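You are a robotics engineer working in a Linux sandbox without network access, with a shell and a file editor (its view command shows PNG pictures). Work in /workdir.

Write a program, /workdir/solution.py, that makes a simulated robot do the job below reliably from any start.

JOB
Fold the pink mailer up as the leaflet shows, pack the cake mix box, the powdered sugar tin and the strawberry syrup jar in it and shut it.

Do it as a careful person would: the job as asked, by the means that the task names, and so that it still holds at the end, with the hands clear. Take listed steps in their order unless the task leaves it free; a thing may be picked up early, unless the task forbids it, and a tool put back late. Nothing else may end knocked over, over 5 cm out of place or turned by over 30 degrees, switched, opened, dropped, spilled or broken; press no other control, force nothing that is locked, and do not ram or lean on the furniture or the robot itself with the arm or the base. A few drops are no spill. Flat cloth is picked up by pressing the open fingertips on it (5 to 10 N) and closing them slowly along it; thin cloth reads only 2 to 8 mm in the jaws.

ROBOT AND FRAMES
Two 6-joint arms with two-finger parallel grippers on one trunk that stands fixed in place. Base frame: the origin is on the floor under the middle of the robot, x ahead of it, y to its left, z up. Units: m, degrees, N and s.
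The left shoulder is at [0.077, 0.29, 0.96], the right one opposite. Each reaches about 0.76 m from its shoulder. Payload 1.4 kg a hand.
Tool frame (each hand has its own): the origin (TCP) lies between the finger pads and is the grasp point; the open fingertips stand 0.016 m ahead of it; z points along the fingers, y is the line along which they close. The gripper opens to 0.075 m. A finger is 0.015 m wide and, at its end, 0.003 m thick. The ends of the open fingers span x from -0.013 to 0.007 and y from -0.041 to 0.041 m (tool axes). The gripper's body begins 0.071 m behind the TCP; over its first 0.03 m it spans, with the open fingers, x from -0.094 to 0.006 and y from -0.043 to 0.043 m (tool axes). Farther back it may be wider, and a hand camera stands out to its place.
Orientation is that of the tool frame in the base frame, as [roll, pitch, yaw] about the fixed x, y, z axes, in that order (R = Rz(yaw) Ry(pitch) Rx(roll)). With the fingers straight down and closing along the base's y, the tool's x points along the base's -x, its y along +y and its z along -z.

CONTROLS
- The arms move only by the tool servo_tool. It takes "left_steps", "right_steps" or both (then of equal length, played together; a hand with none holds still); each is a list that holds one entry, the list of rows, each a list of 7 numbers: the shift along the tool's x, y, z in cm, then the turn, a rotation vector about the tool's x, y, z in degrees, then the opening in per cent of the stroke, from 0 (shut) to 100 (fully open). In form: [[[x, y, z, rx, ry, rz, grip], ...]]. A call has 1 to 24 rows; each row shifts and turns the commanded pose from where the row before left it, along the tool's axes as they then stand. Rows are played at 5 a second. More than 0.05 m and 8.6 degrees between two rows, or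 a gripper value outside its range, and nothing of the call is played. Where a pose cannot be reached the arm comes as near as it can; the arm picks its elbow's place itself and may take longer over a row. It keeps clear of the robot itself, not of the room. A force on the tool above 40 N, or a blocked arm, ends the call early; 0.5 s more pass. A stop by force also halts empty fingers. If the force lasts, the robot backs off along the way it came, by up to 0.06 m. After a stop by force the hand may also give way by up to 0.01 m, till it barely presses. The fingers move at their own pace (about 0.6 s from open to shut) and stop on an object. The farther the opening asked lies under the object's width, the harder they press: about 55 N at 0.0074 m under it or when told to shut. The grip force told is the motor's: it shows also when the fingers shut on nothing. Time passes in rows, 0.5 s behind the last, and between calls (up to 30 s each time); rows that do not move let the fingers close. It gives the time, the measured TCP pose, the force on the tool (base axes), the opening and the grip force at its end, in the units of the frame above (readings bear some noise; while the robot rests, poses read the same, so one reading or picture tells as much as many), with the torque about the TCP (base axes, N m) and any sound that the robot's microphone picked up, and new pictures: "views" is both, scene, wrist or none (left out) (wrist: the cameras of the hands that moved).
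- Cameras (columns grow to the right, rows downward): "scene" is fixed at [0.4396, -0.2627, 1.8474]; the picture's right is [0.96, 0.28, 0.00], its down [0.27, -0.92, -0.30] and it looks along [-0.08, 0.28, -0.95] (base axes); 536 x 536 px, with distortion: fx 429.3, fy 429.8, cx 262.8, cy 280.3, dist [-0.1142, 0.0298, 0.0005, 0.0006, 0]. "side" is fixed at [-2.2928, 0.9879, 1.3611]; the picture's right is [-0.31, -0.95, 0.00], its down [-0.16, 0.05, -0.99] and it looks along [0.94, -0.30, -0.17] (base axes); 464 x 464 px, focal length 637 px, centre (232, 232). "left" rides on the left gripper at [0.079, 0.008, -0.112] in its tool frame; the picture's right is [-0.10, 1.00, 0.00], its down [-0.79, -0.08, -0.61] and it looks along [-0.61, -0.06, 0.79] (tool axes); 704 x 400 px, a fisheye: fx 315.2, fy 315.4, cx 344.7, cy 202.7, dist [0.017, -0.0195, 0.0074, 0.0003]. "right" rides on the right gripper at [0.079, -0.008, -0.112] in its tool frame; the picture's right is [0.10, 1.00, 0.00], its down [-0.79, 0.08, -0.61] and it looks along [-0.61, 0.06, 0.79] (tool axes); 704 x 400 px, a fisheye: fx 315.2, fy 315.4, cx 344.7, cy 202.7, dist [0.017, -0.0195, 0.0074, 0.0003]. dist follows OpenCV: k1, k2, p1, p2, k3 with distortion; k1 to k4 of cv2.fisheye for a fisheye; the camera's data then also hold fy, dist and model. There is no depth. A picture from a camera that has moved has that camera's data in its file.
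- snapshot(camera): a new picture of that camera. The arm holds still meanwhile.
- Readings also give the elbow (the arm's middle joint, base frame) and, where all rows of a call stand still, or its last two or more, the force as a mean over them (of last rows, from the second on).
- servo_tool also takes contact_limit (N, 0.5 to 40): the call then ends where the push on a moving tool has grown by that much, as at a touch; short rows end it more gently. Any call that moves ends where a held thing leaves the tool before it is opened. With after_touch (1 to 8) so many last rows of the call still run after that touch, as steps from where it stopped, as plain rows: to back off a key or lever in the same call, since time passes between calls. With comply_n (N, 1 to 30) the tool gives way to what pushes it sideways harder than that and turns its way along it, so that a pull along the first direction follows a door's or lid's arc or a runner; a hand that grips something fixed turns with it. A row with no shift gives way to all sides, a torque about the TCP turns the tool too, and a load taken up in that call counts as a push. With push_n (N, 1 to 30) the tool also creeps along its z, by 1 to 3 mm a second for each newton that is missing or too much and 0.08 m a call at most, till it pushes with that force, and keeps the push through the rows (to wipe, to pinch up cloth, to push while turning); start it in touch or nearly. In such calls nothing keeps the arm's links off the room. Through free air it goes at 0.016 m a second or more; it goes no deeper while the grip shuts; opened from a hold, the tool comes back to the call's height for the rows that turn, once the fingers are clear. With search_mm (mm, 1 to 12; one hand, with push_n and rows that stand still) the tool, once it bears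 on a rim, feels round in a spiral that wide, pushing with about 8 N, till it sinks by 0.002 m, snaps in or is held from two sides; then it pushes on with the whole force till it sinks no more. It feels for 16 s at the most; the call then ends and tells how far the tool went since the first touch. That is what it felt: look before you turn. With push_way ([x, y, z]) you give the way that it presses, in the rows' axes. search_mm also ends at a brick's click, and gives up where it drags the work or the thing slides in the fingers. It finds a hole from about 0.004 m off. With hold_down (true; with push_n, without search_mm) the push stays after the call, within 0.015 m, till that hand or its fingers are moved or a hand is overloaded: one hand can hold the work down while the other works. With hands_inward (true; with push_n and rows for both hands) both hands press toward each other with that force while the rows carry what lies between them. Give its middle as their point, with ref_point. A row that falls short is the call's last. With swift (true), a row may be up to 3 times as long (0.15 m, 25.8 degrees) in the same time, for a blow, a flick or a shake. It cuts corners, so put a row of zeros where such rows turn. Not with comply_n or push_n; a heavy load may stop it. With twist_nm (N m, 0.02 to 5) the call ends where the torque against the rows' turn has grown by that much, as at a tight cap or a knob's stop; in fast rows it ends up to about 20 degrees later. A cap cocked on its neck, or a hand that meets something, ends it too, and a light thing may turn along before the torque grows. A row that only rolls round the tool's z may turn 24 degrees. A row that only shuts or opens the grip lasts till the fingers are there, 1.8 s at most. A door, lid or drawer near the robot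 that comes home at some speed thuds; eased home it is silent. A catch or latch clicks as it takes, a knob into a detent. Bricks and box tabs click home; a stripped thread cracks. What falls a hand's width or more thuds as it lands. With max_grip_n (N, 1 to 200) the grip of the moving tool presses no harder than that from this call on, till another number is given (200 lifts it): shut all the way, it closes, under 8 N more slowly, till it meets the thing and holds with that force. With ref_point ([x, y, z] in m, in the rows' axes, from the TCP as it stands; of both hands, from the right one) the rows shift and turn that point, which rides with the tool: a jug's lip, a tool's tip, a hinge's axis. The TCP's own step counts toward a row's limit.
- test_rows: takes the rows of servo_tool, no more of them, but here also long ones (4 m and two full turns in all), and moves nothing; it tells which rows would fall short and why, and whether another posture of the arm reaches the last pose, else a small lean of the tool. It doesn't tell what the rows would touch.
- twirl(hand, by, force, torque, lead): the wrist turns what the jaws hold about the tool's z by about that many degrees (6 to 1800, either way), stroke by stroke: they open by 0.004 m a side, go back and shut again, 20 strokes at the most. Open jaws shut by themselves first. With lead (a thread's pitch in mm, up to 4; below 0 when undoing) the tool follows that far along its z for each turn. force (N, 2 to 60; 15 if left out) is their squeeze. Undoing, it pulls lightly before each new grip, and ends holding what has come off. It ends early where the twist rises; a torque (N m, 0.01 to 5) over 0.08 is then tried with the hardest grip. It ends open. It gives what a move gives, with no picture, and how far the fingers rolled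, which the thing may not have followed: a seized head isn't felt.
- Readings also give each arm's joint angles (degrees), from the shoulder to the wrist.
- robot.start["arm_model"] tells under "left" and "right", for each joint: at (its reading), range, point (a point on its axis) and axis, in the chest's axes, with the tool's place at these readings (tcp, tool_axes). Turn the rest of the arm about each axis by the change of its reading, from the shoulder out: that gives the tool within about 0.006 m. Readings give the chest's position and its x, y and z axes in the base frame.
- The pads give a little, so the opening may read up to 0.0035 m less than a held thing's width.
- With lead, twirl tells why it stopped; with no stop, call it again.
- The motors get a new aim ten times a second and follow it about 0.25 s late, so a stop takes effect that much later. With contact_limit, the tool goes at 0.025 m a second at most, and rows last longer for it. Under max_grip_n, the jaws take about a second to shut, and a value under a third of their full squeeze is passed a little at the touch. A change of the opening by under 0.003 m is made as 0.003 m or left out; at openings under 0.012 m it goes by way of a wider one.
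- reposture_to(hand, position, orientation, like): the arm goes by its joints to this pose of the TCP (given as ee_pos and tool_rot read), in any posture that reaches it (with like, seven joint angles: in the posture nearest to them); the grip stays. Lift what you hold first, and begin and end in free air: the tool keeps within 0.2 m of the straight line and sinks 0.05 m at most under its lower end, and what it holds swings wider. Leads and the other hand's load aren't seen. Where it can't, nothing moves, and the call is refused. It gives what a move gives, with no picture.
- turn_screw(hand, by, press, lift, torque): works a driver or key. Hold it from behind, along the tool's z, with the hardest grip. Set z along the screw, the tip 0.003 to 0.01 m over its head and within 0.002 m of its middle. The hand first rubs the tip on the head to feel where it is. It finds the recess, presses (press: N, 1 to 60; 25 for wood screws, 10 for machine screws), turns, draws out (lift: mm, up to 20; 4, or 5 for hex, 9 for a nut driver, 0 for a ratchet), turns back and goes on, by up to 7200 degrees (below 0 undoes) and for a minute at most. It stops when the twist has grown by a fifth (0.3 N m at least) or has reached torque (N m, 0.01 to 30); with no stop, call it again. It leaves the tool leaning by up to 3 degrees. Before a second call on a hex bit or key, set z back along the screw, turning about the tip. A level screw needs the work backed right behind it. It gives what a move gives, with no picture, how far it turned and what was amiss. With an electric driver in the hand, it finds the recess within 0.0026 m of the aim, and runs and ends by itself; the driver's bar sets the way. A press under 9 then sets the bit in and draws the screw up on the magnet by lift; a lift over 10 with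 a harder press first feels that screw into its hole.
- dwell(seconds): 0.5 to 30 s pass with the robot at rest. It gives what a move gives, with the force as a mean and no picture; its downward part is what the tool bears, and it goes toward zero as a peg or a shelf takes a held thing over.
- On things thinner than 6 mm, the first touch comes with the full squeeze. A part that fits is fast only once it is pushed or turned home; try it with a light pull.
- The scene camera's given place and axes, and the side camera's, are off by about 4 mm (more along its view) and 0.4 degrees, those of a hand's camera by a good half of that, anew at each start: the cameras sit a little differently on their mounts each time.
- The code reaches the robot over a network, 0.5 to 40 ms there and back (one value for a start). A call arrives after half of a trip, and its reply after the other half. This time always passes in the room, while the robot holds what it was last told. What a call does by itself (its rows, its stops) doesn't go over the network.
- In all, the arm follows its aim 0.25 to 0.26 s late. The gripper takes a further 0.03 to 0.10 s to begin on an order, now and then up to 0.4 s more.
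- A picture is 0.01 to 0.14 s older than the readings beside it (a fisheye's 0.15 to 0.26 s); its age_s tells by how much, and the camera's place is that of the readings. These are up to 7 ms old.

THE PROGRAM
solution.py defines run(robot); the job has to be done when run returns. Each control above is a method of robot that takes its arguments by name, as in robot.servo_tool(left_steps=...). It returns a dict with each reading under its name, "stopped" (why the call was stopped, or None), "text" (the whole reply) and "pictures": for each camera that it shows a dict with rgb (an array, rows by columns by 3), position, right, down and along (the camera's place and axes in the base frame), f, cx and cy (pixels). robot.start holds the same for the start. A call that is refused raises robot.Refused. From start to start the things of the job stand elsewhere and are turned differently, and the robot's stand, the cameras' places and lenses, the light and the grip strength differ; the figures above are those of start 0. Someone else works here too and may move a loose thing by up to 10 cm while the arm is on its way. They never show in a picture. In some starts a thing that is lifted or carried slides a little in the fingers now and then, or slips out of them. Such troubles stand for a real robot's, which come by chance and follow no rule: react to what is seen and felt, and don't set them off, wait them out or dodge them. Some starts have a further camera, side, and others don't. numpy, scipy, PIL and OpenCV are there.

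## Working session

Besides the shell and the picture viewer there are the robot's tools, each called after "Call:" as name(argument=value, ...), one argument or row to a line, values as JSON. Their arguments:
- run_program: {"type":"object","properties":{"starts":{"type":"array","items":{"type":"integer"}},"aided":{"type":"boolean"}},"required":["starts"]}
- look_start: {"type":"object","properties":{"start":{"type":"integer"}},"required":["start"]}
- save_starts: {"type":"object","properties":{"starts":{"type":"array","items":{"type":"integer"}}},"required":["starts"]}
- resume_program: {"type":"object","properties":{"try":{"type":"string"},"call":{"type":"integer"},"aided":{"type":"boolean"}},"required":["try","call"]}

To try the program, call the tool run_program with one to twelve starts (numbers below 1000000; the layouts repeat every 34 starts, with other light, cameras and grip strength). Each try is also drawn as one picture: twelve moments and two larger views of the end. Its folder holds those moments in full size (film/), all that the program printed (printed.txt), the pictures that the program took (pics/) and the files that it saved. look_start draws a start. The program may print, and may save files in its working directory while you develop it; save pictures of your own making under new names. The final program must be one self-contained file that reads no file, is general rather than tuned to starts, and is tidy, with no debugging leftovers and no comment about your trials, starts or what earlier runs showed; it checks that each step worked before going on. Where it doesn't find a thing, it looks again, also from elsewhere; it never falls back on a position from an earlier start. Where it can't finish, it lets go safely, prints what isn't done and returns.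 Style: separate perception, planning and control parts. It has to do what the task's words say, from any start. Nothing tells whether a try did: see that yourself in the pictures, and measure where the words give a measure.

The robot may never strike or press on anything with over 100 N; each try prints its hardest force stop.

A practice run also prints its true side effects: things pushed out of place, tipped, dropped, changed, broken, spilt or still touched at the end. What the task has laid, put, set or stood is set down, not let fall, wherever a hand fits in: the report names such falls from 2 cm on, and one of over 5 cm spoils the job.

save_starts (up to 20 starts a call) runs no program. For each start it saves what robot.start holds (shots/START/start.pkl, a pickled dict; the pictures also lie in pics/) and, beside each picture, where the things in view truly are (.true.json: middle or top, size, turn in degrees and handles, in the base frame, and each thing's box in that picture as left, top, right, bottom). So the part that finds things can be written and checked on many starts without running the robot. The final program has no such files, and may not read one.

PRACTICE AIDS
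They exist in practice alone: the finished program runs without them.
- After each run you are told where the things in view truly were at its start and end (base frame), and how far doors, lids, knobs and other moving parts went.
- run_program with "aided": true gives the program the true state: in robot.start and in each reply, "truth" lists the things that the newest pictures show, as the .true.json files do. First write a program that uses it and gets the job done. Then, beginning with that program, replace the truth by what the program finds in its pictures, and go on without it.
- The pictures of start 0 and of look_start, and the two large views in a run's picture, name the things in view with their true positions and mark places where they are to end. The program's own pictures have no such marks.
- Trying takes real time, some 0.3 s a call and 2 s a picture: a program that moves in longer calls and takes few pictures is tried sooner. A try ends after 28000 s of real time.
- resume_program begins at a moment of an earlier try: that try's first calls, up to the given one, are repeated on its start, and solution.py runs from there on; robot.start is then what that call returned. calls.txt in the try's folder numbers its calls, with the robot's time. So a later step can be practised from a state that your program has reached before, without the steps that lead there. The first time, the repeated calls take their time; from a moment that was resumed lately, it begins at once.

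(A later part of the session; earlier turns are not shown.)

```bash
cd /workdir; cat src/i_control.py; cat src/e_eyes.py; cat src/g_stands.py; cat tools/sum tools/log
```

```text
# ---------------------------------------------------------------------------------------------
# Control
# ---------------------------------------------------------------------------------------------

STIFFNESS = np.array([80, 80, 80, 10, 10, 10.]) * 1000      # N mm for each radian
BACKLASH = np.radians([.2, .12, .07, .08, .15, .04])
FRICTION = np.radians([.39, .5, .4, .85, .72, .8])
SAG = np.radians([0, -.15, -.2, 0, 0, 0])
MAX_ROWS, ROW = 24, (49, 8.5)


class Stopped(Trouble):
    """A move ended before its last row."""


class Barred(Stopped):
    """A move was ended before a row that the arms could not have followed."""


def read_pose(reply, hand):
    R = Rotation.from_euler('xyz', reply[hand + '_tool_rot'], degrees=True).as_matrix()
    return frame(R, np.array(reply[hand + '_ee_pos']) * 1000)


class Arm:
    """One arm: its readings, what it was last told, and the errors between readings and truth."""

    def __init__(self, hand, reply):
        self.hand = hand
        self.errors = np.zeros(15)          # joint offsets, shift of the base, shift and turn of the camera
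        self.command = read_pose(reply, hand)
        self.sense = np.zeros(6)            # the way in which each joint last moved
        self.trim = np.zeros(6)
        self.holding = False                # while it is, the jaws are told to shut
        self.load = np.zeros((0, 3))        # points on what it carries, in the tool frame
        self.weight = 0.0
        self.read(reply)
        self.goal = Way(self.pose(), self.width)

    @property
    def offsets(self):
        return self.errors[:6]

    @property
    def base_error(self):
        return self.errors[6:9]

    def read(self, reply):
        self.q = joints_for(self.hand, read_pose(reply, self.hand))[0]
        self.force = np.array(reply[self.hand + '_force'])
        self.width = reply[self.hand + '_gripper_width'] * 1000
        lag = joints_for(self.hand, self.command)[0] - self.q
        self.slack = BACKLASH * np.clip(1.5 * lag / self.friction(self.q), -1, 1)

    def pose_at(self, q, errors=None):
        errors = self.errors if errors is None else errors
        return shift(*errors[6:9]) @ forward(self.hand, q + errors[:6])

    def pose(self):
        """Where the tool truly is."""
        return self.pose_at(self.q - self.slack)

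    def recalibrate(self, errors):
        """Takes on a new estimate of the errors; the arm's goal stays where it truly is."""
        q = self.joints(self.goal.pose)[0]
        self.errors = errors.copy()
        self.goal = replace(self.goal, pose=self.pose_at(q))

    def joints(self, pose):
        """The readings at which the tool truly has this pose, and their room to the limits."""
        q, room = joints_for(self.hand, shift(*-self.base_error) @ pose)
        q = q - self.offsets
        return q, min(room + 3, room_of(q))

    def friction(self, q, torques=0.0):
        """How far each joint trails its command; that grows with the load that it bears."""
        return FRICTION + 0.13 * np.abs(weight_torques(self.hand, q) - torques) / STIFFNESS

    def torques(self, q, w):
        """What the joints must add to press as the waypoint asks and to bear the load."""
        force = w.force + (0, 0, self.weight)
        return jacobian(self.hand, q + self.offsets).T @ np.r_[force, np.cross(w.pose[:3, :3] @ w.at, w.force)]

    def aim(self, w):
        """The command that leads to a waypoint, led on by the joints' friction and by the force to be applied."""
        q = self.joints(w.pose)[0]
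        sense = np.clip(self.sense + (q - self.joints(self.goal.pose)[0]) / np.radians(.15), -1, 1)
        self.trim[sense * self.sense <= 0] = 0
        self.sense, self.goal = sense, w
        torques = self.torques(q, w)
        lead = sense * (self.friction(q, torques) + BACKLASH) + SAG + self.trim + torques / STIFFNESS
        return forward(self.hand, np.clip(q + lead, LOW, HIGH))

    def rows(self, target, count):
        """So many rows that take the command to the target."""
        opening = 0 if self.holding else np.clip(self.goal.width / OPEN * 100, 0, 100)
        poses = [blend(self.command, target, t) for t in np.linspace(0, 1, count + 1)]
        steps = [inverse(a) @ b for a, b in zip(poses, poses[1:])]
        self.command = target
        return [[round(float(v), 5) for v in (*step[:3, 3] / 10, *turn_vector(step[:3, :3]), opening)] for step in steps]

    def miss(self):
        """By how much the goal's working point is missed."""
        return apply(self.goal.pose, self.goal.at) - apply(self.pose(), self.goal.at)

    def force_for(self, miss):
        """The force that would make up for a miss of the working point."""
        J = jacobian(self.hand, self.q)
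        J = J[:3] + np.cross(J[3:].T, self.goal.pose[:3, :3] @ self.goal.at).T
        return np.linalg.solve(J / STIFFNESS @ J.T, miss)

    def lean_into_error(self):
        """Sets the lead of each joint that stands off its goal so that the next row takes it there."""
        error = self.joints(self.goal.pose)[0] - (self.q - self.slack)
        off = np.abs(error) > np.radians([.12, .12, .15, .25, .25, .4])
        short = off & (error * self.sense > 0.9 * np.abs(error))
        self.trim[short] += np.clip(0.8 * error[short], -.015, .015)
        self.trim[off & ~short] = 0
        self.sense[off] = np.sign(error[off])

    def memory(self):
        return self.command, self.goal, self.sense.copy(), self.trim.copy()

    def recall(self, memory):
        self.command, self.goal, self.sense, self.trim = memory

    def restart(self, command):
        """Goes on from where the arm is, after a move that was not played to its end."""
        self.command, self.sense, self.trim = command, np.zeros(6), np.zeros(6)
        self.goal = Way(self.pose(), self.goal.width)


def blend_ways(a, b, t):
    return replace(b, pose=blend(a.pose, b.pose, t), width=a.width + (b.width - a.width) * t,
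                   force=a.force + (b.force - a.force) * t, at=a.at + (b.at - a.at) * t)


class Rig:
    """Moves the arms along waypoints."""

    def __init__(self, robot):
        self.robot = robot
        self.reply = robot.start
        self.arms = {hand: Arm(hand, self.reply) for hand in HANDS}
        self.clicks = 0

    def move(self, paths, step=15, hold=0, carrying=False, **options):
        """Plays paths (hand -> waypoints) together, in rows of `step` mm, then `hold` rows at rest.
        Rows that the arms could not follow are never sent: the move ends before them."""
        ways = {hand: w + w[-1:] * hold for hand, w in self._divide(paths, step).items()}
        done, count, barred = 0, len(next(iter(ways.values()))), False
        while done < count:
            before = {hand: self.arms[hand].memory() for hand in ways}
            steps, served = self._rows(ways, done, count)
            short = re.findall(r'row (\d+)', self.robot.test_rows(**steps)['text'])
            if short:
                for hand, memory in before.items():
                    self.arms[hand].recall(memory)
                count, barred = served[min(map(int, short)) - 1], True
                continue
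            try:
                self._take(self.robot.servo_tool(**steps, **options), paths)
                done = served[-1] + 1
            except self.robot.Refused as refusal:
                for hand, memory in before.items():
                    self.arms[hand].recall(memory)
                raise Barred(str(refusal)) from refusal
            except Stopped as stop:
                # Card that springs off a finger is told like a lost load.
                let_go = re.search(r'row (\d+).*left the tool', str(stop))
                if carrying or not let_go:
                    raise
                done = served[np.clip(int(let_go[1]) - 1, 0, len(served) - 1)]
        if barred:
            raise Barred('a pose is out of reach')

    def _rows(self, ways, first, count):
        """The rows of one call from waypoint `first` on, and the waypoint that each row serves."""
        rows, served = {hand: [] for hand in ways}, []
        for k in range(first, count):
            if len(served) > MAX_ROWS - 4:
                break
            aims = {hand: self.arms[hand].aim(path[k]) for hand, path in ways.items()}
            parts = int(max(max(np.divide(apart(self.arms[hand].command, aim), ROW)) for hand, aim in aims.items())) + 1
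            for hand, aim in aims.items():
                rows[hand] += self.arms[hand].rows(aim, parts)
            served += [k] * parts
        return {hand + '_steps': [r] for hand, r in rows.items()}, served

    def steer(self, hand, ways, beside=lambda w: {}, most=3.0, astray=20, **options):
        """Takes a hand that works against card through the waypoints one by one, and makes up by up to
        `most` N for what it misses. `beside` gives the other hand's path for each waypoint."""
        arm, extra = self.arms[hand], np.zeros(3)
        for w in ways:
            w = replace(w, force=w.force + extra)
            self.move({hand: [w], **beside(w)}, **options)
            if np.linalg.norm(arm.miss()) > astray:
                raise Trouble('a hand is caught on something')
            extra = np.clip(extra + 0.6 * arm.force_for(arm.miss()), -most, most)
            self.trace(hand, extra)  # dev

    def _divide(self, paths, step):
        paths = {hand: [self.arms[hand].goal] + list(ways) for hand, ways in paths.items()}
        count = max(map(len, paths.values()))
        paths = {hand: ways + ways[-1:] * (count - len(ways)) for hand, ways in paths.items()}
        progress = [0]
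        for k in range(count - 1):
            spans = [(*apart(w[k].pose, w[k + 1].pose), np.linalg.norm(w[k].force - w[k + 1].force)) for w in paths.values()]
            progress.append(progress[-1] + max((np.array(spans) / (step, min(0.3 * step, 6.5), 3)).max(), 1e-3))
        marks = np.linspace(0, progress[-1], int(np.ceil(progress[-1])) + 1)[1:]
        places = [(min(int(p), count - 2), p) for p in np.interp(marks, progress, range(count))]
        return {hand: [blend_ways(w[k], w[k + 1], p - k) for k, p in places] for hand, w in paths.items()}

    def _take(self, reply, hands):
        self.reply = reply
        self.clicks += sum(line.count('click') for line in reply['text'].splitlines() if line.startswith('heard'))
        for arm in self.arms.values():
            arm.read(reply)
        if reply['stopped'] or 'short' in reply['text']:
            for hand in hands:
                self.arms[hand].restart(read_pose(reply, hand))
            raise Stopped(reply['stopped'] or 'a pose could not be reached')

    def picture(self, hand):
        return self.robot.snapshot(camera=hand)['pictures'][hand]

    def settle(self, hands, within=1.5, tries=3):
        """Works off what friction leaves between the hands and their goals."""
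        for _ in range(tries):
            off = [hand for hand in hands if np.linalg.norm(self.arms[hand].miss()) > within]
            if not off:
                return
            for hand in off:
                self.arms[hand].lean_into_error()
            self.move({hand: [self.arms[hand].goal] for hand in off}, hold=1)

    def grip(self, hand, width, force=200, hold=0):
        """Sets the jaws and leaves the arm as it is; gives the width that they reach. They open only on an arm that does not press."""
        arm = self.arms[hand]
        if width and arm.holding and arm.goal.force.any():
            self.move({hand: [arm.goal.moved(arm.goal.pose)]})
        arm.holding, arm.goal = width == 0, replace(arm.goal, width=width)
        arm.load, arm.weight = np.zeros((0, 3)), 0.0
        self.move({hand: [arm.goal]}, hold=hold, max_grip_n=force)
        for _ in range(3):
            if self.reply[hand + '_grip_force'] > 0.5 * min(force, 40) or abs(arm.width - width) < 2.5:
                break
            self.move({hand: [arm.goal]}, hold=1)
        if arm.holding:
            arm.goal = replace(arm.goal, width=arm.width)
        return arm.width
# ---------------------------------------------------------------------------------------------
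# Perception: looking
# ---------------------------------------------------------------------------------------------

SURE = 0.5      # the quality from which a thing counts as found


class Eyes:
    """Takes pictures with the hands' cameras, and keeps what the arms and the planner know up to date."""

    def __init__(self, rig, planner):
        self.rig, self.planner, self.tracker = rig, planner, Tracker()
        self.greys = {hand: [] for hand in HANDS}
        self.publish()

    def view(self, hand, picture=None):
        arms, greys = self.rig.arms, self.greys[hand]
        view = View(picture or self.rig.picture(hand), arms[hand], arms[OTHER[hand]], np.median(greys, axis=0) if len(greys) > 4 else None)
        greys += [view.grey] * (len(greys) <= 4)
        return view

    def publish(self):
        for hand, arm in self.rig.arms.items():
            arm.recalibrate(self.tracker.state[Tracker.ERRORS[hand]])
        self.planner.mailer = self.tracker.mailer()
        for block in self.planner.blocks:
            if block.packed is not None:
                block.pose = self.planner.mailer.pose @ block.packed

    def expect(self, angles, doubt):
        for name, angle in angles.items():
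            self.tracker.bent(name, angle, doubt)
        self.publish()

    def pushed(self, shift_by, turn_by, bend_by=0.0, pose=None):
        self.tracker.shaken(shift_by, turn_by, bend_by, pose)
        self.publish()

    def follow(self, views, loose=()):
        """Corrects what is known of the mailer; tells whether the views show it."""
        self.tracker.shaken(0.3, 0.1, 0.1)
        seen = self.tracker.correct(views, loose)
        self.publish()
        return seen

    def discover(self, views):
        """Seeks the flat blank anywhere in front of the robot."""
        self.tracker = Tracker()
        seen = self.tracker.correct(views, (), 350, 180)
        self.publish()
        return seen

    def find(self, block, views, reach, spin):
        """Seeks a thing round where it was; if the views show it, it is noted there. Gives the quality."""
        found, quality = find_block(block, views, reach, spin, self.tracker.random)
        if quality > SURE:
            block.pose = found.pose
        return quality

    def take_stock(self, views):
        """Seeks the leaflet, the board and the goods on it; gives the names of those that the views do not show."""
        mailer = self.planner.mailer
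        leaflet, board = LEAFLET.at(mailer.pose @ shift(y=450)), BOARD.at(BOARD.pose)
        qualities = {leaflet: self.find(leaflet, [view.without(mailer) for view in views], 320, 55), board: self.find(board, views, 400, 90)}
        for good in GOODS:
            good = good.at(board.pose @ shift(z=board.size[2]))
            qualities[good] = self.find(good, views, 130, 180)
        self.planner.blocks = [block for block, quality in qualities.items() if quality > SURE]
        feet = [apply(mailer.pose, RIM_POINT)] + [block.corners() for block in self.planner.blocks]
        self.planner.table = ConvexHull(np.vstack(feet)[:, :2]).equations
        return [block.name for block, quality in qualities.items() if quality <= SURE]
# ---------------------------------------------------------------------------------------------
# Planning: where the mailer has to stand
# ---------------------------------------------------------------------------------------------

# For each stage: the value at which its plans have ample room, and the places (x, y, heading) round which the
# arms have the reach for it. Near CENTRE they have it for all stages. Each place has its mirror image.
CENTRE = (380, 95, -88)
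FLAT = list(product((325, 345, 365, 385, 405, 425), range(0, 241, 30), range(-100, -45, 10)))
STAGES = {
    'inner': (0.5, FLAT),
    'front': (0.4, [(x, y, a) for x, y, a in FLAT if x >= np.interp(a, [-80, -70, -60], [380, 360, 325])]),
    'back ear': (0.4, list(product((325, 345, 365, 380), range(0, 181, 30), range(-100, -55, 10)))),
    'front ear': (0.4, FLAT),
    'crank': (0.2, [(x + 2.3 * (a + 90), y, a) for x, y, a in product((335, 350, 365), range(45, 251, 25), range(-90, -55, 5))]),
    'box': (0.4, list(product((380, 400, 420), range(5, 131, 30), (-90,))))}


def with_mirrored(places):
    places = np.array(places, float)
    return np.vstack([places, places * (1, -1, -1) - (0, 0, 180)])


def stage_plans(planner, stage):
    """The plans for what is left to do of a stage."""
    mailer = planner.mailer

    def given(angles):
        return planner.supposing(mailer=mailer.bent(angles), keeper=None)

    if stage == 'crank':
        ahead = crank_advance(planner)
        yield crank_plan(planner, ahead)
        yield roll_plan(planner.supposing(mailer=Mailer(mailer.pose @ shift(y=ahead - 25), {**mailer.angles, 'back': 86})), -crank_side(mailer))
    elif stage == 'box':
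        angles = {(name, side): 90 for name in ('outer', 'rim', 'inner') for side in SIDES}
        for side in SIDES:
            if mailer.angle(('outer', side)) < 70:
                yield roll_plan(given({}), side)
        for name in [('wing', side) for side in SIDES if mailer.angle(('wing', side)) < 80]:
            yield wing_plan(given(angles), name[1])
            angles[name] = 90
        yield lid_plan(given({**angles, 'lid': 0, 'flap': 0}))
    else:
        for name in [n for n in NAMES if kind(n) == stage and mailer.angle(n) < LEAST[stage]]:
            if stage == 'front ear':
                yield front_ear_plan(planner, name[1])
                continue
            if mailer.angle(name) < LIFTED:
                yield pinch_lift_plan(planner, name)
            if stage != 'inner':
                yield scoop_plan(given({name: max(mailer.angle(name), 15)}), name)


def stage_value(planner, stage, beat):
    """How well a stage can be done where the mailer stands; `beat` if no better than that."""
    value = STAGES[stage][0]
    for plan in stage_plans(planner.supposing(floor=beat), stage):
        value = min(value, plan.value)
        if value <= beat:
            break
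    return value


def margins(planner, places, blocks=None):
    """How far the mailer would keep off the other things at each of the places."""
    frames = np.array(list(Mailer(np.eye(4), planner.mailer.angles).frames().values()))
    rim, poses = rim_points(frames)[::2], poses_of(places, TABLE)
    blocks = [b for b in planner.blocks if b.packed is None] if blocks is None else blocks
    return np.min([np.full(len(poses), 99)] + [outside(carried(inverse(b.pose) @ poses, rim), b.edges).min(1) for b in blocks], axis=0)


def crank_advance(planner):
    """How far the mailer is to slide away from the trunk while its back wall is raised, to give the next hand room."""
    mailer = planner.mailer
    x, _, a = with_mirrored([place_of(mailer.pose)])[int(crank_side(mailer) > 0)]
    raised = planner.supposing(mailer=mailer.bent({'back': 90}))
    steps = np.linspace(np.clip(np.interp(wrap(a + 90), [0, 15, 30], [406, 412, 445]) - x, 15, 60), 10, 6)
    return steps[np.argmax(np.minimum(margins(raised, [place_of(mailer.pose @ shift(y=far - 8)) for far in steps]), 3))]


def riders(planner):
    """The board and the goods that stand on it."""
    board = planner.block('board')
    return [b for b in planner.blocks if b.name != 'leaflet' and outside(apply(inverse(board.pose), b.pose[:3, 3]), board.edges) < 0]


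def choose_stand(planner, stage):
    """The pose for a stage, or None if the mailer may stay where it is. The board may be in its way, at a cost."""
    here, (ample, places) = place_of(planner.mailer.pose), STAGES[stage]
    places, weights, board = with_mirrored([CENTRE] + places), np.array([1, 1, 3]), riders(planner)
    pressed = np.array(list(product((-1, 1), (-1, 1), [0]))) * ((200, 30, 0) if stage == 'inner' else (110, 70, 0))
    overhang = np.maximum(outside(carried(poses_of(np.vstack([places, here]), TABLE), pressed), planner.table).max(1), 0) / 100
    fixed = margins(planner, places, [b for b in planner.blocks if b not in board and b.packed is None])
    costs = (np.interp(fixed, [-100, 5, 30], [3, 0.15, 0]) + np.interp(margins(planner, places, board), [-100, -50, 0, 6, 30], [2, 0.6, 0.35, 0.15, 0]) +
             cdist(places * weights, with_mirrored([CENTRE]) * weights).min(1) / 1200 +
             np.linalg.norm((places - here) * weights, axis=1) / 2000 + overhang[:-1] + 0.1)
    chosen, value = None, stage_value(planner, stage, planner.floor) - overhang[-1] - (stage == 'crank') * 0.05
    value = -np.inf if value <= planner.floor else value
    for k in np.argsort(costs)[:25]:
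        if ample - costs[k] > value:
            pose = poses_of([places[k]], TABLE)[0]
            supposed = planner.supposing(mailer=replace(planner.mailer, pose=pose))
            found = stage_value(supposed, stage, max(value + costs[k], planner.floor))
            if found > max(value + costs[k], planner.floor):
                chosen, value = pose, found - costs[k]
    return chosen


def board_shifts(planner):
    """Vectors by which the board can be shifted without leaving the table or meeting other things, the shortest first."""
    board, moving = planner.block('board'), riders(planner)
    rim = apply(board.pose, board.ring(0)[0])
    for far, toward in product((30, 45, 60, 80, 105), range(0, 360, 20)):
        by = far * np.array([cos(toward), sin(toward), 0])
        room = [outside(apply(inverse(b.pose), rim + by), b.edges).min() for b in planner.blocks if b not in moving]
        room.append(margins(planner, [place_of(planner.mailer.pose)], [board.at(shift(*by) @ board.pose)])[0])
        if min(room) > 10 and outside(board.pose[:3, 3] + by, planner.table) < -25:
            yield by


def clearing_shift(planner, target):
    """How to shift the board out of the way of the mailer's target pose; None if it need not be, or cannot."""
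    board, place = planner.block('board'), [place_of(target)]
    if margins(planner, place, [board])[0] < 3:
        return next((by for by in board_shifts(planner) if margins(planner, place, [board.at(shift(*by) @ board.pose)])[0] > 15 and
                     shove_plan(planner.supposing(floor=0.2), by).options), None)
    return None


def nearing_shift(planner, good, value):
    """How to shift the board so that taking a good on it is worth more than `value`; None if there is no such way."""
    def distance(by):
        return min(np.linalg.norm(good.pose[:3, 3] + by - MOUNT[hand]) for hand in HANDS)

    chosen = None
    shifts = sorted(board_shifts(planner), key=distance) if good in riders(planner) else []
    for far in (45, 60, 80, 105):
        for by in [by for by in shifts if abs(np.linalg.norm(by) - far) < 1][:2]:
            found = take_value(planner, {b.name: shift(*by) for b in riders(planner)}, good) - far / 1000
            if found > value and shove_plan(planner.supposing(floor=0), by).options:
                chosen, value = by, found
    return chosen


def packing_move(planner, good):
    """What to do next to get a good into the box: 'carry' or 'turn' it by a plan, or 'shift' the board by a vector."""
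    direct = pack_plan(planner, good)
    if direct.value > 0.3:
        return 'carry', direct
    fetch = fetch_plan(planner, good)
    if fetch.value > 0.45:
        return 'carry', fetch
    turn_plan = Plan(0) if good.round else nudge_plan(planner, good)
    if turn_plan.options:
        return 'turn', turn_plan
    plan = max(direct, fetch, key=lambda p: p.value)
    by = nearing_shift(planner, good, max(plan.value, 0) + 0.1)
    return ('carry', plan) if by is None else ('shift', by)


def next_stop(planner, target):
    """Where to slide the mailer next on its way to the target pose, keeping off the other things."""
    start, end = place_of(planner.mailer.pose), place_of(target)
    detours = np.random.default_rng(0).normal(0, 1, (120, 3)) * np.outer(np.linspace(0, 1, 120), (70, 70, 18))
    wanted = min(*margins(planner, [start, end]), 12)

    def cost(detour):
        via = (start + end) / 2 + detour
        tight = wanted - margins(planner, np.vstack([np.linspace(start, via, 6), np.linspace(via, end, 6)])).min()
        return max(tight - 2, 0) + 0.05 * np.linalg.norm(detour * (1, 1, 3))

    detour = min(detours, key=cost)
    leg = (start + end) / 2 + detour - start if detour.any() else end - start
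    return poses_of([start + leg / np.ceil(max(np.linalg.norm(leg[:2]) / 170, abs(leg[2]) / 36, 1e-3))], TABLE)[0]
#!/bin/bash
# sum RUN : short summary of each start of a run
for d in /workdir/runs/$1_*; do echo "### $(basename $d)"; grep -E "^==|^!!|broke|Stopped|END|FAILED|Error|stay where" $d/log.txt | grep -v "left the tool" | sed -E 's/^== ([0-9]+) .* t=([0-9]+) call.*/\1@\2/; s/; the commanded pose.*//; s/\(the readings are from after the stop\)//; s/the force on the tool passed its limit at/F/' | grep -v "broke off: stopped" | awk '/^[0-9]+@/{printf "%s ",$0;next}{print substr($0,1,130)}'; done
#!/bin/bash
cat $(ls -d /workdir/runs/* | tail -1)/log.txt
```

```bash
cd /workdir; sed -n 95,212p src/k_job.py
```

```text
    def shift_board(self, by):
        self.attempt(self.shove, by)
        things = riders(self.planner)
        views = self.locate(self.planner.block('board'), np.linalg.norm(by))
        for good in things:
            self.eyes.find(good, views, np.linalg.norm(by), 20)

    def put_board_back(self):
        for _ in range(3):
            by = (self.home - self.planner.block('board').pose)[:3, 3]
            if np.linalg.norm(by) > 25:
                self.shift_board(by)

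    def fold(self, name):
        """Folds a panel till it is seen to rest far enough up."""
        stage, crush = kind(name), 23
        for _ in range(6):
            angle = self.mailer.angle(name)
            if angle >= LEAST[stage]:
                return
            self.stand('box' if stage == 'wing' else stage)
            if stage in ('wing', 'front ear'):
                self.attempt(self.wing if stage == 'wing' else self.front_ear, name[1])
            elif stage == 'inner' or angle < LIFTED:
                self.attempt(self.pinch_lift, name)
            elif stage == 'front':
                self.attempt(self.scoop, name, crush)
                crush = min(crush + 3, 30)
            else:
                self.attempt(self.scoop, name)
            self.survey(name)
        if self.mailer.angle(name) < LEAST[stage] - 3:
            raise Trouble(f'the {stage} does not stay folded')

    def raise_back(self):
        for _ in range(3):
            if not self.planner.keeper:
                self.stand('crank')
                self.attempt(self.crank)
            if self.planner.keeper:
                self.tilt_back(87)
            self.survey('back')
            if self.planner.keeper and 85 < self.mailer.angle('back') < 89:
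                return
        if not self.planner.keeper or not 83 < self.mailer.angle('back') < 91:
            raise Trouble('the back wall does not stand')

    def lock_side(self):
        """Rolls a side over its two ears till its tabs have clicked into their slots."""
        locked = [side for side in SIDES if ('outer', side) in self.eyes.tracker.locked]
        side = -locked[0] if locked else SIDES[HANDS.index(self.planner.keeper)]
        outer, rim, inner = [(name, side) for name in ('outer', 'rim', 'inner')]
        clicks = self.rig.clicks
        for _ in range(4):
            if locked and self.planner.keeper != HANDS[side < 0]:
                self.attempt(self.take_over, -side)
                self.survey(('back ear', side))
                self.stand('box')
            rolled = self.mailer.angle(outer) > 80 and self.mailer.angle(rim) + self.mailer.angle(inner) > 160
            for last in (105, 112, 120):
                if not rolled and self.mailer.angle(('back ear', side)) < LEAST['back ear']:
                    self.attempt(self.back_ear, side, last)
                    self.survey(('back ear', side))
            self.attempt(self.reseat if rolled else self.roll, side)
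            if self.rig.clicks - clicks >= 2:
                break
            self.withdraw()
            self.survey(outer, inner, outer)
        else:
            raise Trouble('the tabs of a side do not click in')
        self.eyes.tracker.lock([outer, rim, inner, ('front ear', side), ('back ear', side)])
        if locked:
            self.withdraw(HANDS)
            self.survey()

    def pack(self):
        """Packs the nearest good that is not yet in the box. One that is hard to take is first turned or brought nearer."""
        loose = [self.planner.block(good.name) for good in GOODS if self.planner.block(good.name).packed is None]
        good = min(loose, key=lambda g: min(np.linalg.norm(g.pose[:3, 3] - MOUNT[hand]) for hand in HANDS))
        for _ in range(10):
            self.locate(good)
            move, *args = packing_move(self.planner, good)
            if move == 'shift':
                self.shift_board(*args)
            else:
                self.attempt(self.nudge if move == 'turn' else self.transfer, good, *args)
            if outside(apply(inverse(self.mailer.pose), good.pose[:3, 3]), EDGES[0]) < 0:
                self.eyes.find(good, self.survey(), 10, 8)
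                good.packed = inverse(self.mailer.pose) @ good.pose
                return
        raise Trouble(f'the {good.name} could not be packed')

    def locate(self, block, reach=30):
        """Finds a thing anew, from other sides and farther round if need be. Gives the views that show it."""
        for swing, pitch, far, more in ((0, 20, 300, 0), (0, 20, 380, 100), (30, 30, 400, 130), (-30, 10, 450, 220)):
            options = [o for hand in HANDS for o in viewing_options(hand, block.pose[:3, 3], swing, pitch, 0, far + block.size[0] / 3)]
            paths = self.planner.best(options).ways(self.mailer)
            if paths:
                views = self.look(paths)
                if self.eyes.find(block, views, reach + more, 30 if block.name == 'board' else 90) > SURE:
                    if block.name != 'board':
                        block.pose = self.resting(block.pose)
                    return views
        raise Trouble(f'the {block.name} is not to be seen')

    def close(self):
        for _ in range(3):
            self.stand('box')
            self.attempt(self.shut)
            self.survey('lid', 'flap')
            if self.mailer.angle('lid') > 86:
                return
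        raise Trouble('the lid does not stay shut')


def run(robot):
    Job(Rig(robot)).work()
```

```bash
cd /workdir; sed -n 1,172p src/j_moves.py; tools/exp "stop=99,probe=1"
```

```text
# ---------------------------------------------------------------------------------------------
# Control: the moves
# ---------------------------------------------------------------------------------------------

class Hands:
    """Makes the planned moves, each after a look from right above its place."""

    def __init__(self, rig):
        self.rig, self.arms, self.move = rig, rig.arms, rig.move
        self.planner = Planner(rig.arms)
        self.eyes = Eyes(rig, self.planner)

    @property
    def mailer(self):
        return self.planner.mailer

    def go(self, goals, **options):
        """Takes the hands to their goals through free air, by another route if the first one is barred."""
        for attempt in range(4):
            try:
                return self.move(self.planner.route(goals, attempt), step=40, hold=2, **options)
            except Barred:
                if attempt == 3:
                    raise

    def reach(self, paths):
        """Goes to the first waypoints, with an idle hand out of the way of them all."""
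        goals = {hand: ways[0] for hand, ways in paths.items()}
        for hand, ways in paths.items():
            other = self.arms[OTHER[hand]]
            if other.hand not in (*paths, self.planner.keeper) and arms_gap(self.planner.rate(hand, ways)[1], [Stance(other, other.goal)]) < 3:
                goals[other.hand] = PARKED[other.hand]
        self.go(goals)

    def watch(self, target, **wish):
        """Pictures of the place at `target`, taken with the hands that are free."""
        paths = viewing_plan(self.planner, target, **wish).ways(self.mailer)
        return self.look(paths) if paths else []

    def look(self, paths):
        """Pictures from the paths' first waypoints, or from as near to them as the hands get."""
        try:
            self.reach(paths)
        except Barred:
            self.move({hand: [self.arms[hand].goal] for hand in paths}, hold=2)
        return [self.eyes.view(hand) for hand in paths]

    def survey(self, *loose):
        """Looks at the mailer, from other sides if need be. The `loose` creases may stand at any angle."""
        for swing, pitch, far in ((0, 8, 340), (25, 20, 400), (-25, 0, 400), (0, 15, 470)):
            views = self.watch(apply(self.mailer.pose, (0, 15, 25)), swing=swing, pitch=pitch, far=far)
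            if views and self.eyes.follow(views, loose):
                return views
        raise Trouble('the mailer is not to be seen')

    def approach(self, planning, *args):
        """Plans a move, goes to where it begins and looks from there. Gives each hand's waypoints as they then are due."""
        for attempt in range(4):
            plan = planning(self.planner, *args)
            if not plan.options:
                raise Trouble('the hands do not reach there')
            planned = plan.ways(self.mailer)
            self.note('%s%s %.2f' % (planning.__name__[:-5], ''.join(h[0].upper() for h in planned), plan.value), *[w[1] for w in planned.values()])  # dev
            self.reach(planned)
            seen = self.eyes.follow([self.eyes.view(hand) for hand in planned])
            due = plan.ways(self.mailer)
            if not seen and attempt == 0:
                self.survey()
            elif all(max(np.divide(apart(a.pose, b.pose), (15, 8))) < 1 for hand in due for a, b in zip(planned[hand], due[hand])):
                return due
        raise Trouble('the mailer does not stay in its place')

    def let_go(self, hand):
        """Takes the force off, opens the jaws a little and draws them back till they are clear."""
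        arm = self.arms[hand]
        if self.planner.keeper == hand:
            self.planner.keeper = None
        self.move({hand: [Way(arm.pose(), arm.goal.width)]})
        self.rig.grip(hand, min(OPEN, max(arm.width + 12, 28)))
        here = arm.goal
        ends = [here.moved(here.pose, z=-back).moved(np.eye(4), z=up) for back, up in ((40, 0), (60, 0), (80, 0), (25, 45), (60, 30), (0, 70))]
        end = max(ends, key=lambda w: self.planner.rate(hand, [replace(w, room=20)])[0])
        self.move({hand: [here.moved(here.pose, z=-20), end]}, step=20)

    def withdraw(self, hands=None):
        """Frees the hands that are near things; without `hands`, all but one that keeps hold of the mailer."""
        for hand in hands or [h for h in HANDS if h != self.planner.keeper]:
            arm = self.arms[hand]
            if arm.holding or Stance(arm, Way(arm.pose(), arm.width)).clearance(self.mailer, self.planner.blocks, (), 20) < 1:
                try:
                    self.let_go(hand)
                except Stopped:
                    pass
        self.eyes.pushed(8, 3, 2)

    def slide(self, paths, press):
        """Presses shut fingertips on a flat thing and takes it along. The arms are soft, so they pull as hard as friction asks."""
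        level = np.eye(4)
        self.move({hand: [ways[1].moved(level, z=8)] for hand, ways in paths.items()})
        self.rig.settle(list(paths), 4, 2)
        self.move({hand: [ways[1].moved(level), ways[1].pressing(level, (0, 0, -press))] for hand, ways in paths.items()}, step=10)
        pulled = {}
        for hand, ways in paths.items():
            along = apply(ways[-2].pose, tip()) - apply(ways[1].pose, tip())
            pulled[hand] = [w.pressing(level, 0.5 * press * along / max(np.linalg.norm(along), 15) - (0, 0, press)) for w in ways[2:-1]]
        self.move(pulled, step=10, hold=1)
        self.note('slid', level, *paths, truth=1)  # dev
        ends = {hand: ways[-2].moved(level, *-self.arms[hand].miss()[:2]) for hand, ways in paths.items()}
        self.move({hand: [w.pressing(level, (0, 0, -press)), w, w.moved(level, z=45)] for hand, w in ends.items()}, step=15)

    def drag(self, target):
        """Slides the mailer with both hands. It slips a little under them, so they aim beyond the target."""
        self.slide(self.approach(drag_plan, blend(self.mailer.pose, target, 1.12)), DRAG_PRESS)
        self.eyes.pushed(10, 4, 0.5, target)

    def hover(self, plan, block):
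        """Goes to where a one-handed move on a thing begins, and looks whether it still stands there. Gives the hand and its waypoints."""
        if not plan.options:
            raise Trouble(f'the hands do not reach the {block.name}')
        (hand, planned), = plan.ways(self.mailer).items()
        self.note('%s %s %.2f' % (plan.options[0].make.__name__[:-5] + hand[0].upper(), block.name, plan.value), planned[1], planned[-1])  # dev
        self.reach({hand: planned})
        if self.eyes.find(block, [self.eyes.view(hand)], 15, 8) <= SURE and block.name != 'board':
            raise Trouble(f'the {block.name} is no longer in its place')
        return hand, plan.ways(self.mailer)[hand]

    def shove(self, by):
        """Shifts the board, with all that stands on it."""
        hand, ways = self.hover(shove_plan(self.planner, by), self.planner.block('board'))
        self.slide({hand: ways}, BOARD_PRESS)
        for block in riders(self.planner):
            block.pose = shift(*by) @ block.pose

    def nudge(self, good, plan):
        """Turns the cake box with a push."""
        hand, (over, start, end) = self.hover(plan, good)
        self.move({hand: [start.moved(good.pose, z=20)]}, hold=1)
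        self.rig.settle([hand], 3)
        self.move({hand: [start, end]}, step=8, hold=1)
        self.move({hand: [blend_ways(end, start, 0.3).moved(good.pose), over]}, step=20)

    def carry(self, target):
        """Slides the mailer by a rolled side."""
        hand = self.planner.keeper
        if not hand:
            (hand, ways), = self.approach(carry_plan, target).items()
            self.move({hand: [ways[1]]}, hold=1)
            self.rig.settle([hand], 2)
            self.rig.grip(hand, 0)
        arm, M = self.arms[hand], self.mailer.pose
        grasp = inverse(M) @ arm.pose()
        self.move({hand: [Way(blend(M, target, t) @ shift(z=1) @ grasp) for t in np.linspace(0, 1, 5)] + [Way(target @ grasp)]}, step=12, hold=1)
        self.eyes.pushed(5, 3, 0.5, arm.pose() @ inverse(grasp))
        if not self.planner.keeper:
            self.let_go(hand)

    def pinch_lift(self, name):
        """Takes a flat panel from crease to edge and tips it up, so that its edge stays off the table."""
        (hand, ways), = self.approach(pinch_lift_plan, name).items()
        press, squeeze = (15, 10) if kind(name) == 'back ear' else (18, 12)
        arm, down, E, top = self.arms[hand], ways[1], self.mailer.crease(name), ways[-1].angles[name]
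        self.move({hand: [down.moved(E, z=9)]})
        self.rig.settle([hand])
        self.note('above', E, hand)  # dev
        inner = np.sign(down.at[1])
        self.move({hand: [down, down.pressing(E, (0, 0, -0.6 * press), tip(8 * inner)),
                          down.pressing(E, (0, 0, -press), tip(inner * down.width / 3))]}, step=6)
        held = self.rig.grip(hand, 0, squeeze)
        self.note('shut', E, hand)  # dev
        pivot = E @ shift(*apply(inverse(E) @ arm.pose(), tip(inner * held / 2))[:2], CARD)

        def rolled(angle, force):
```

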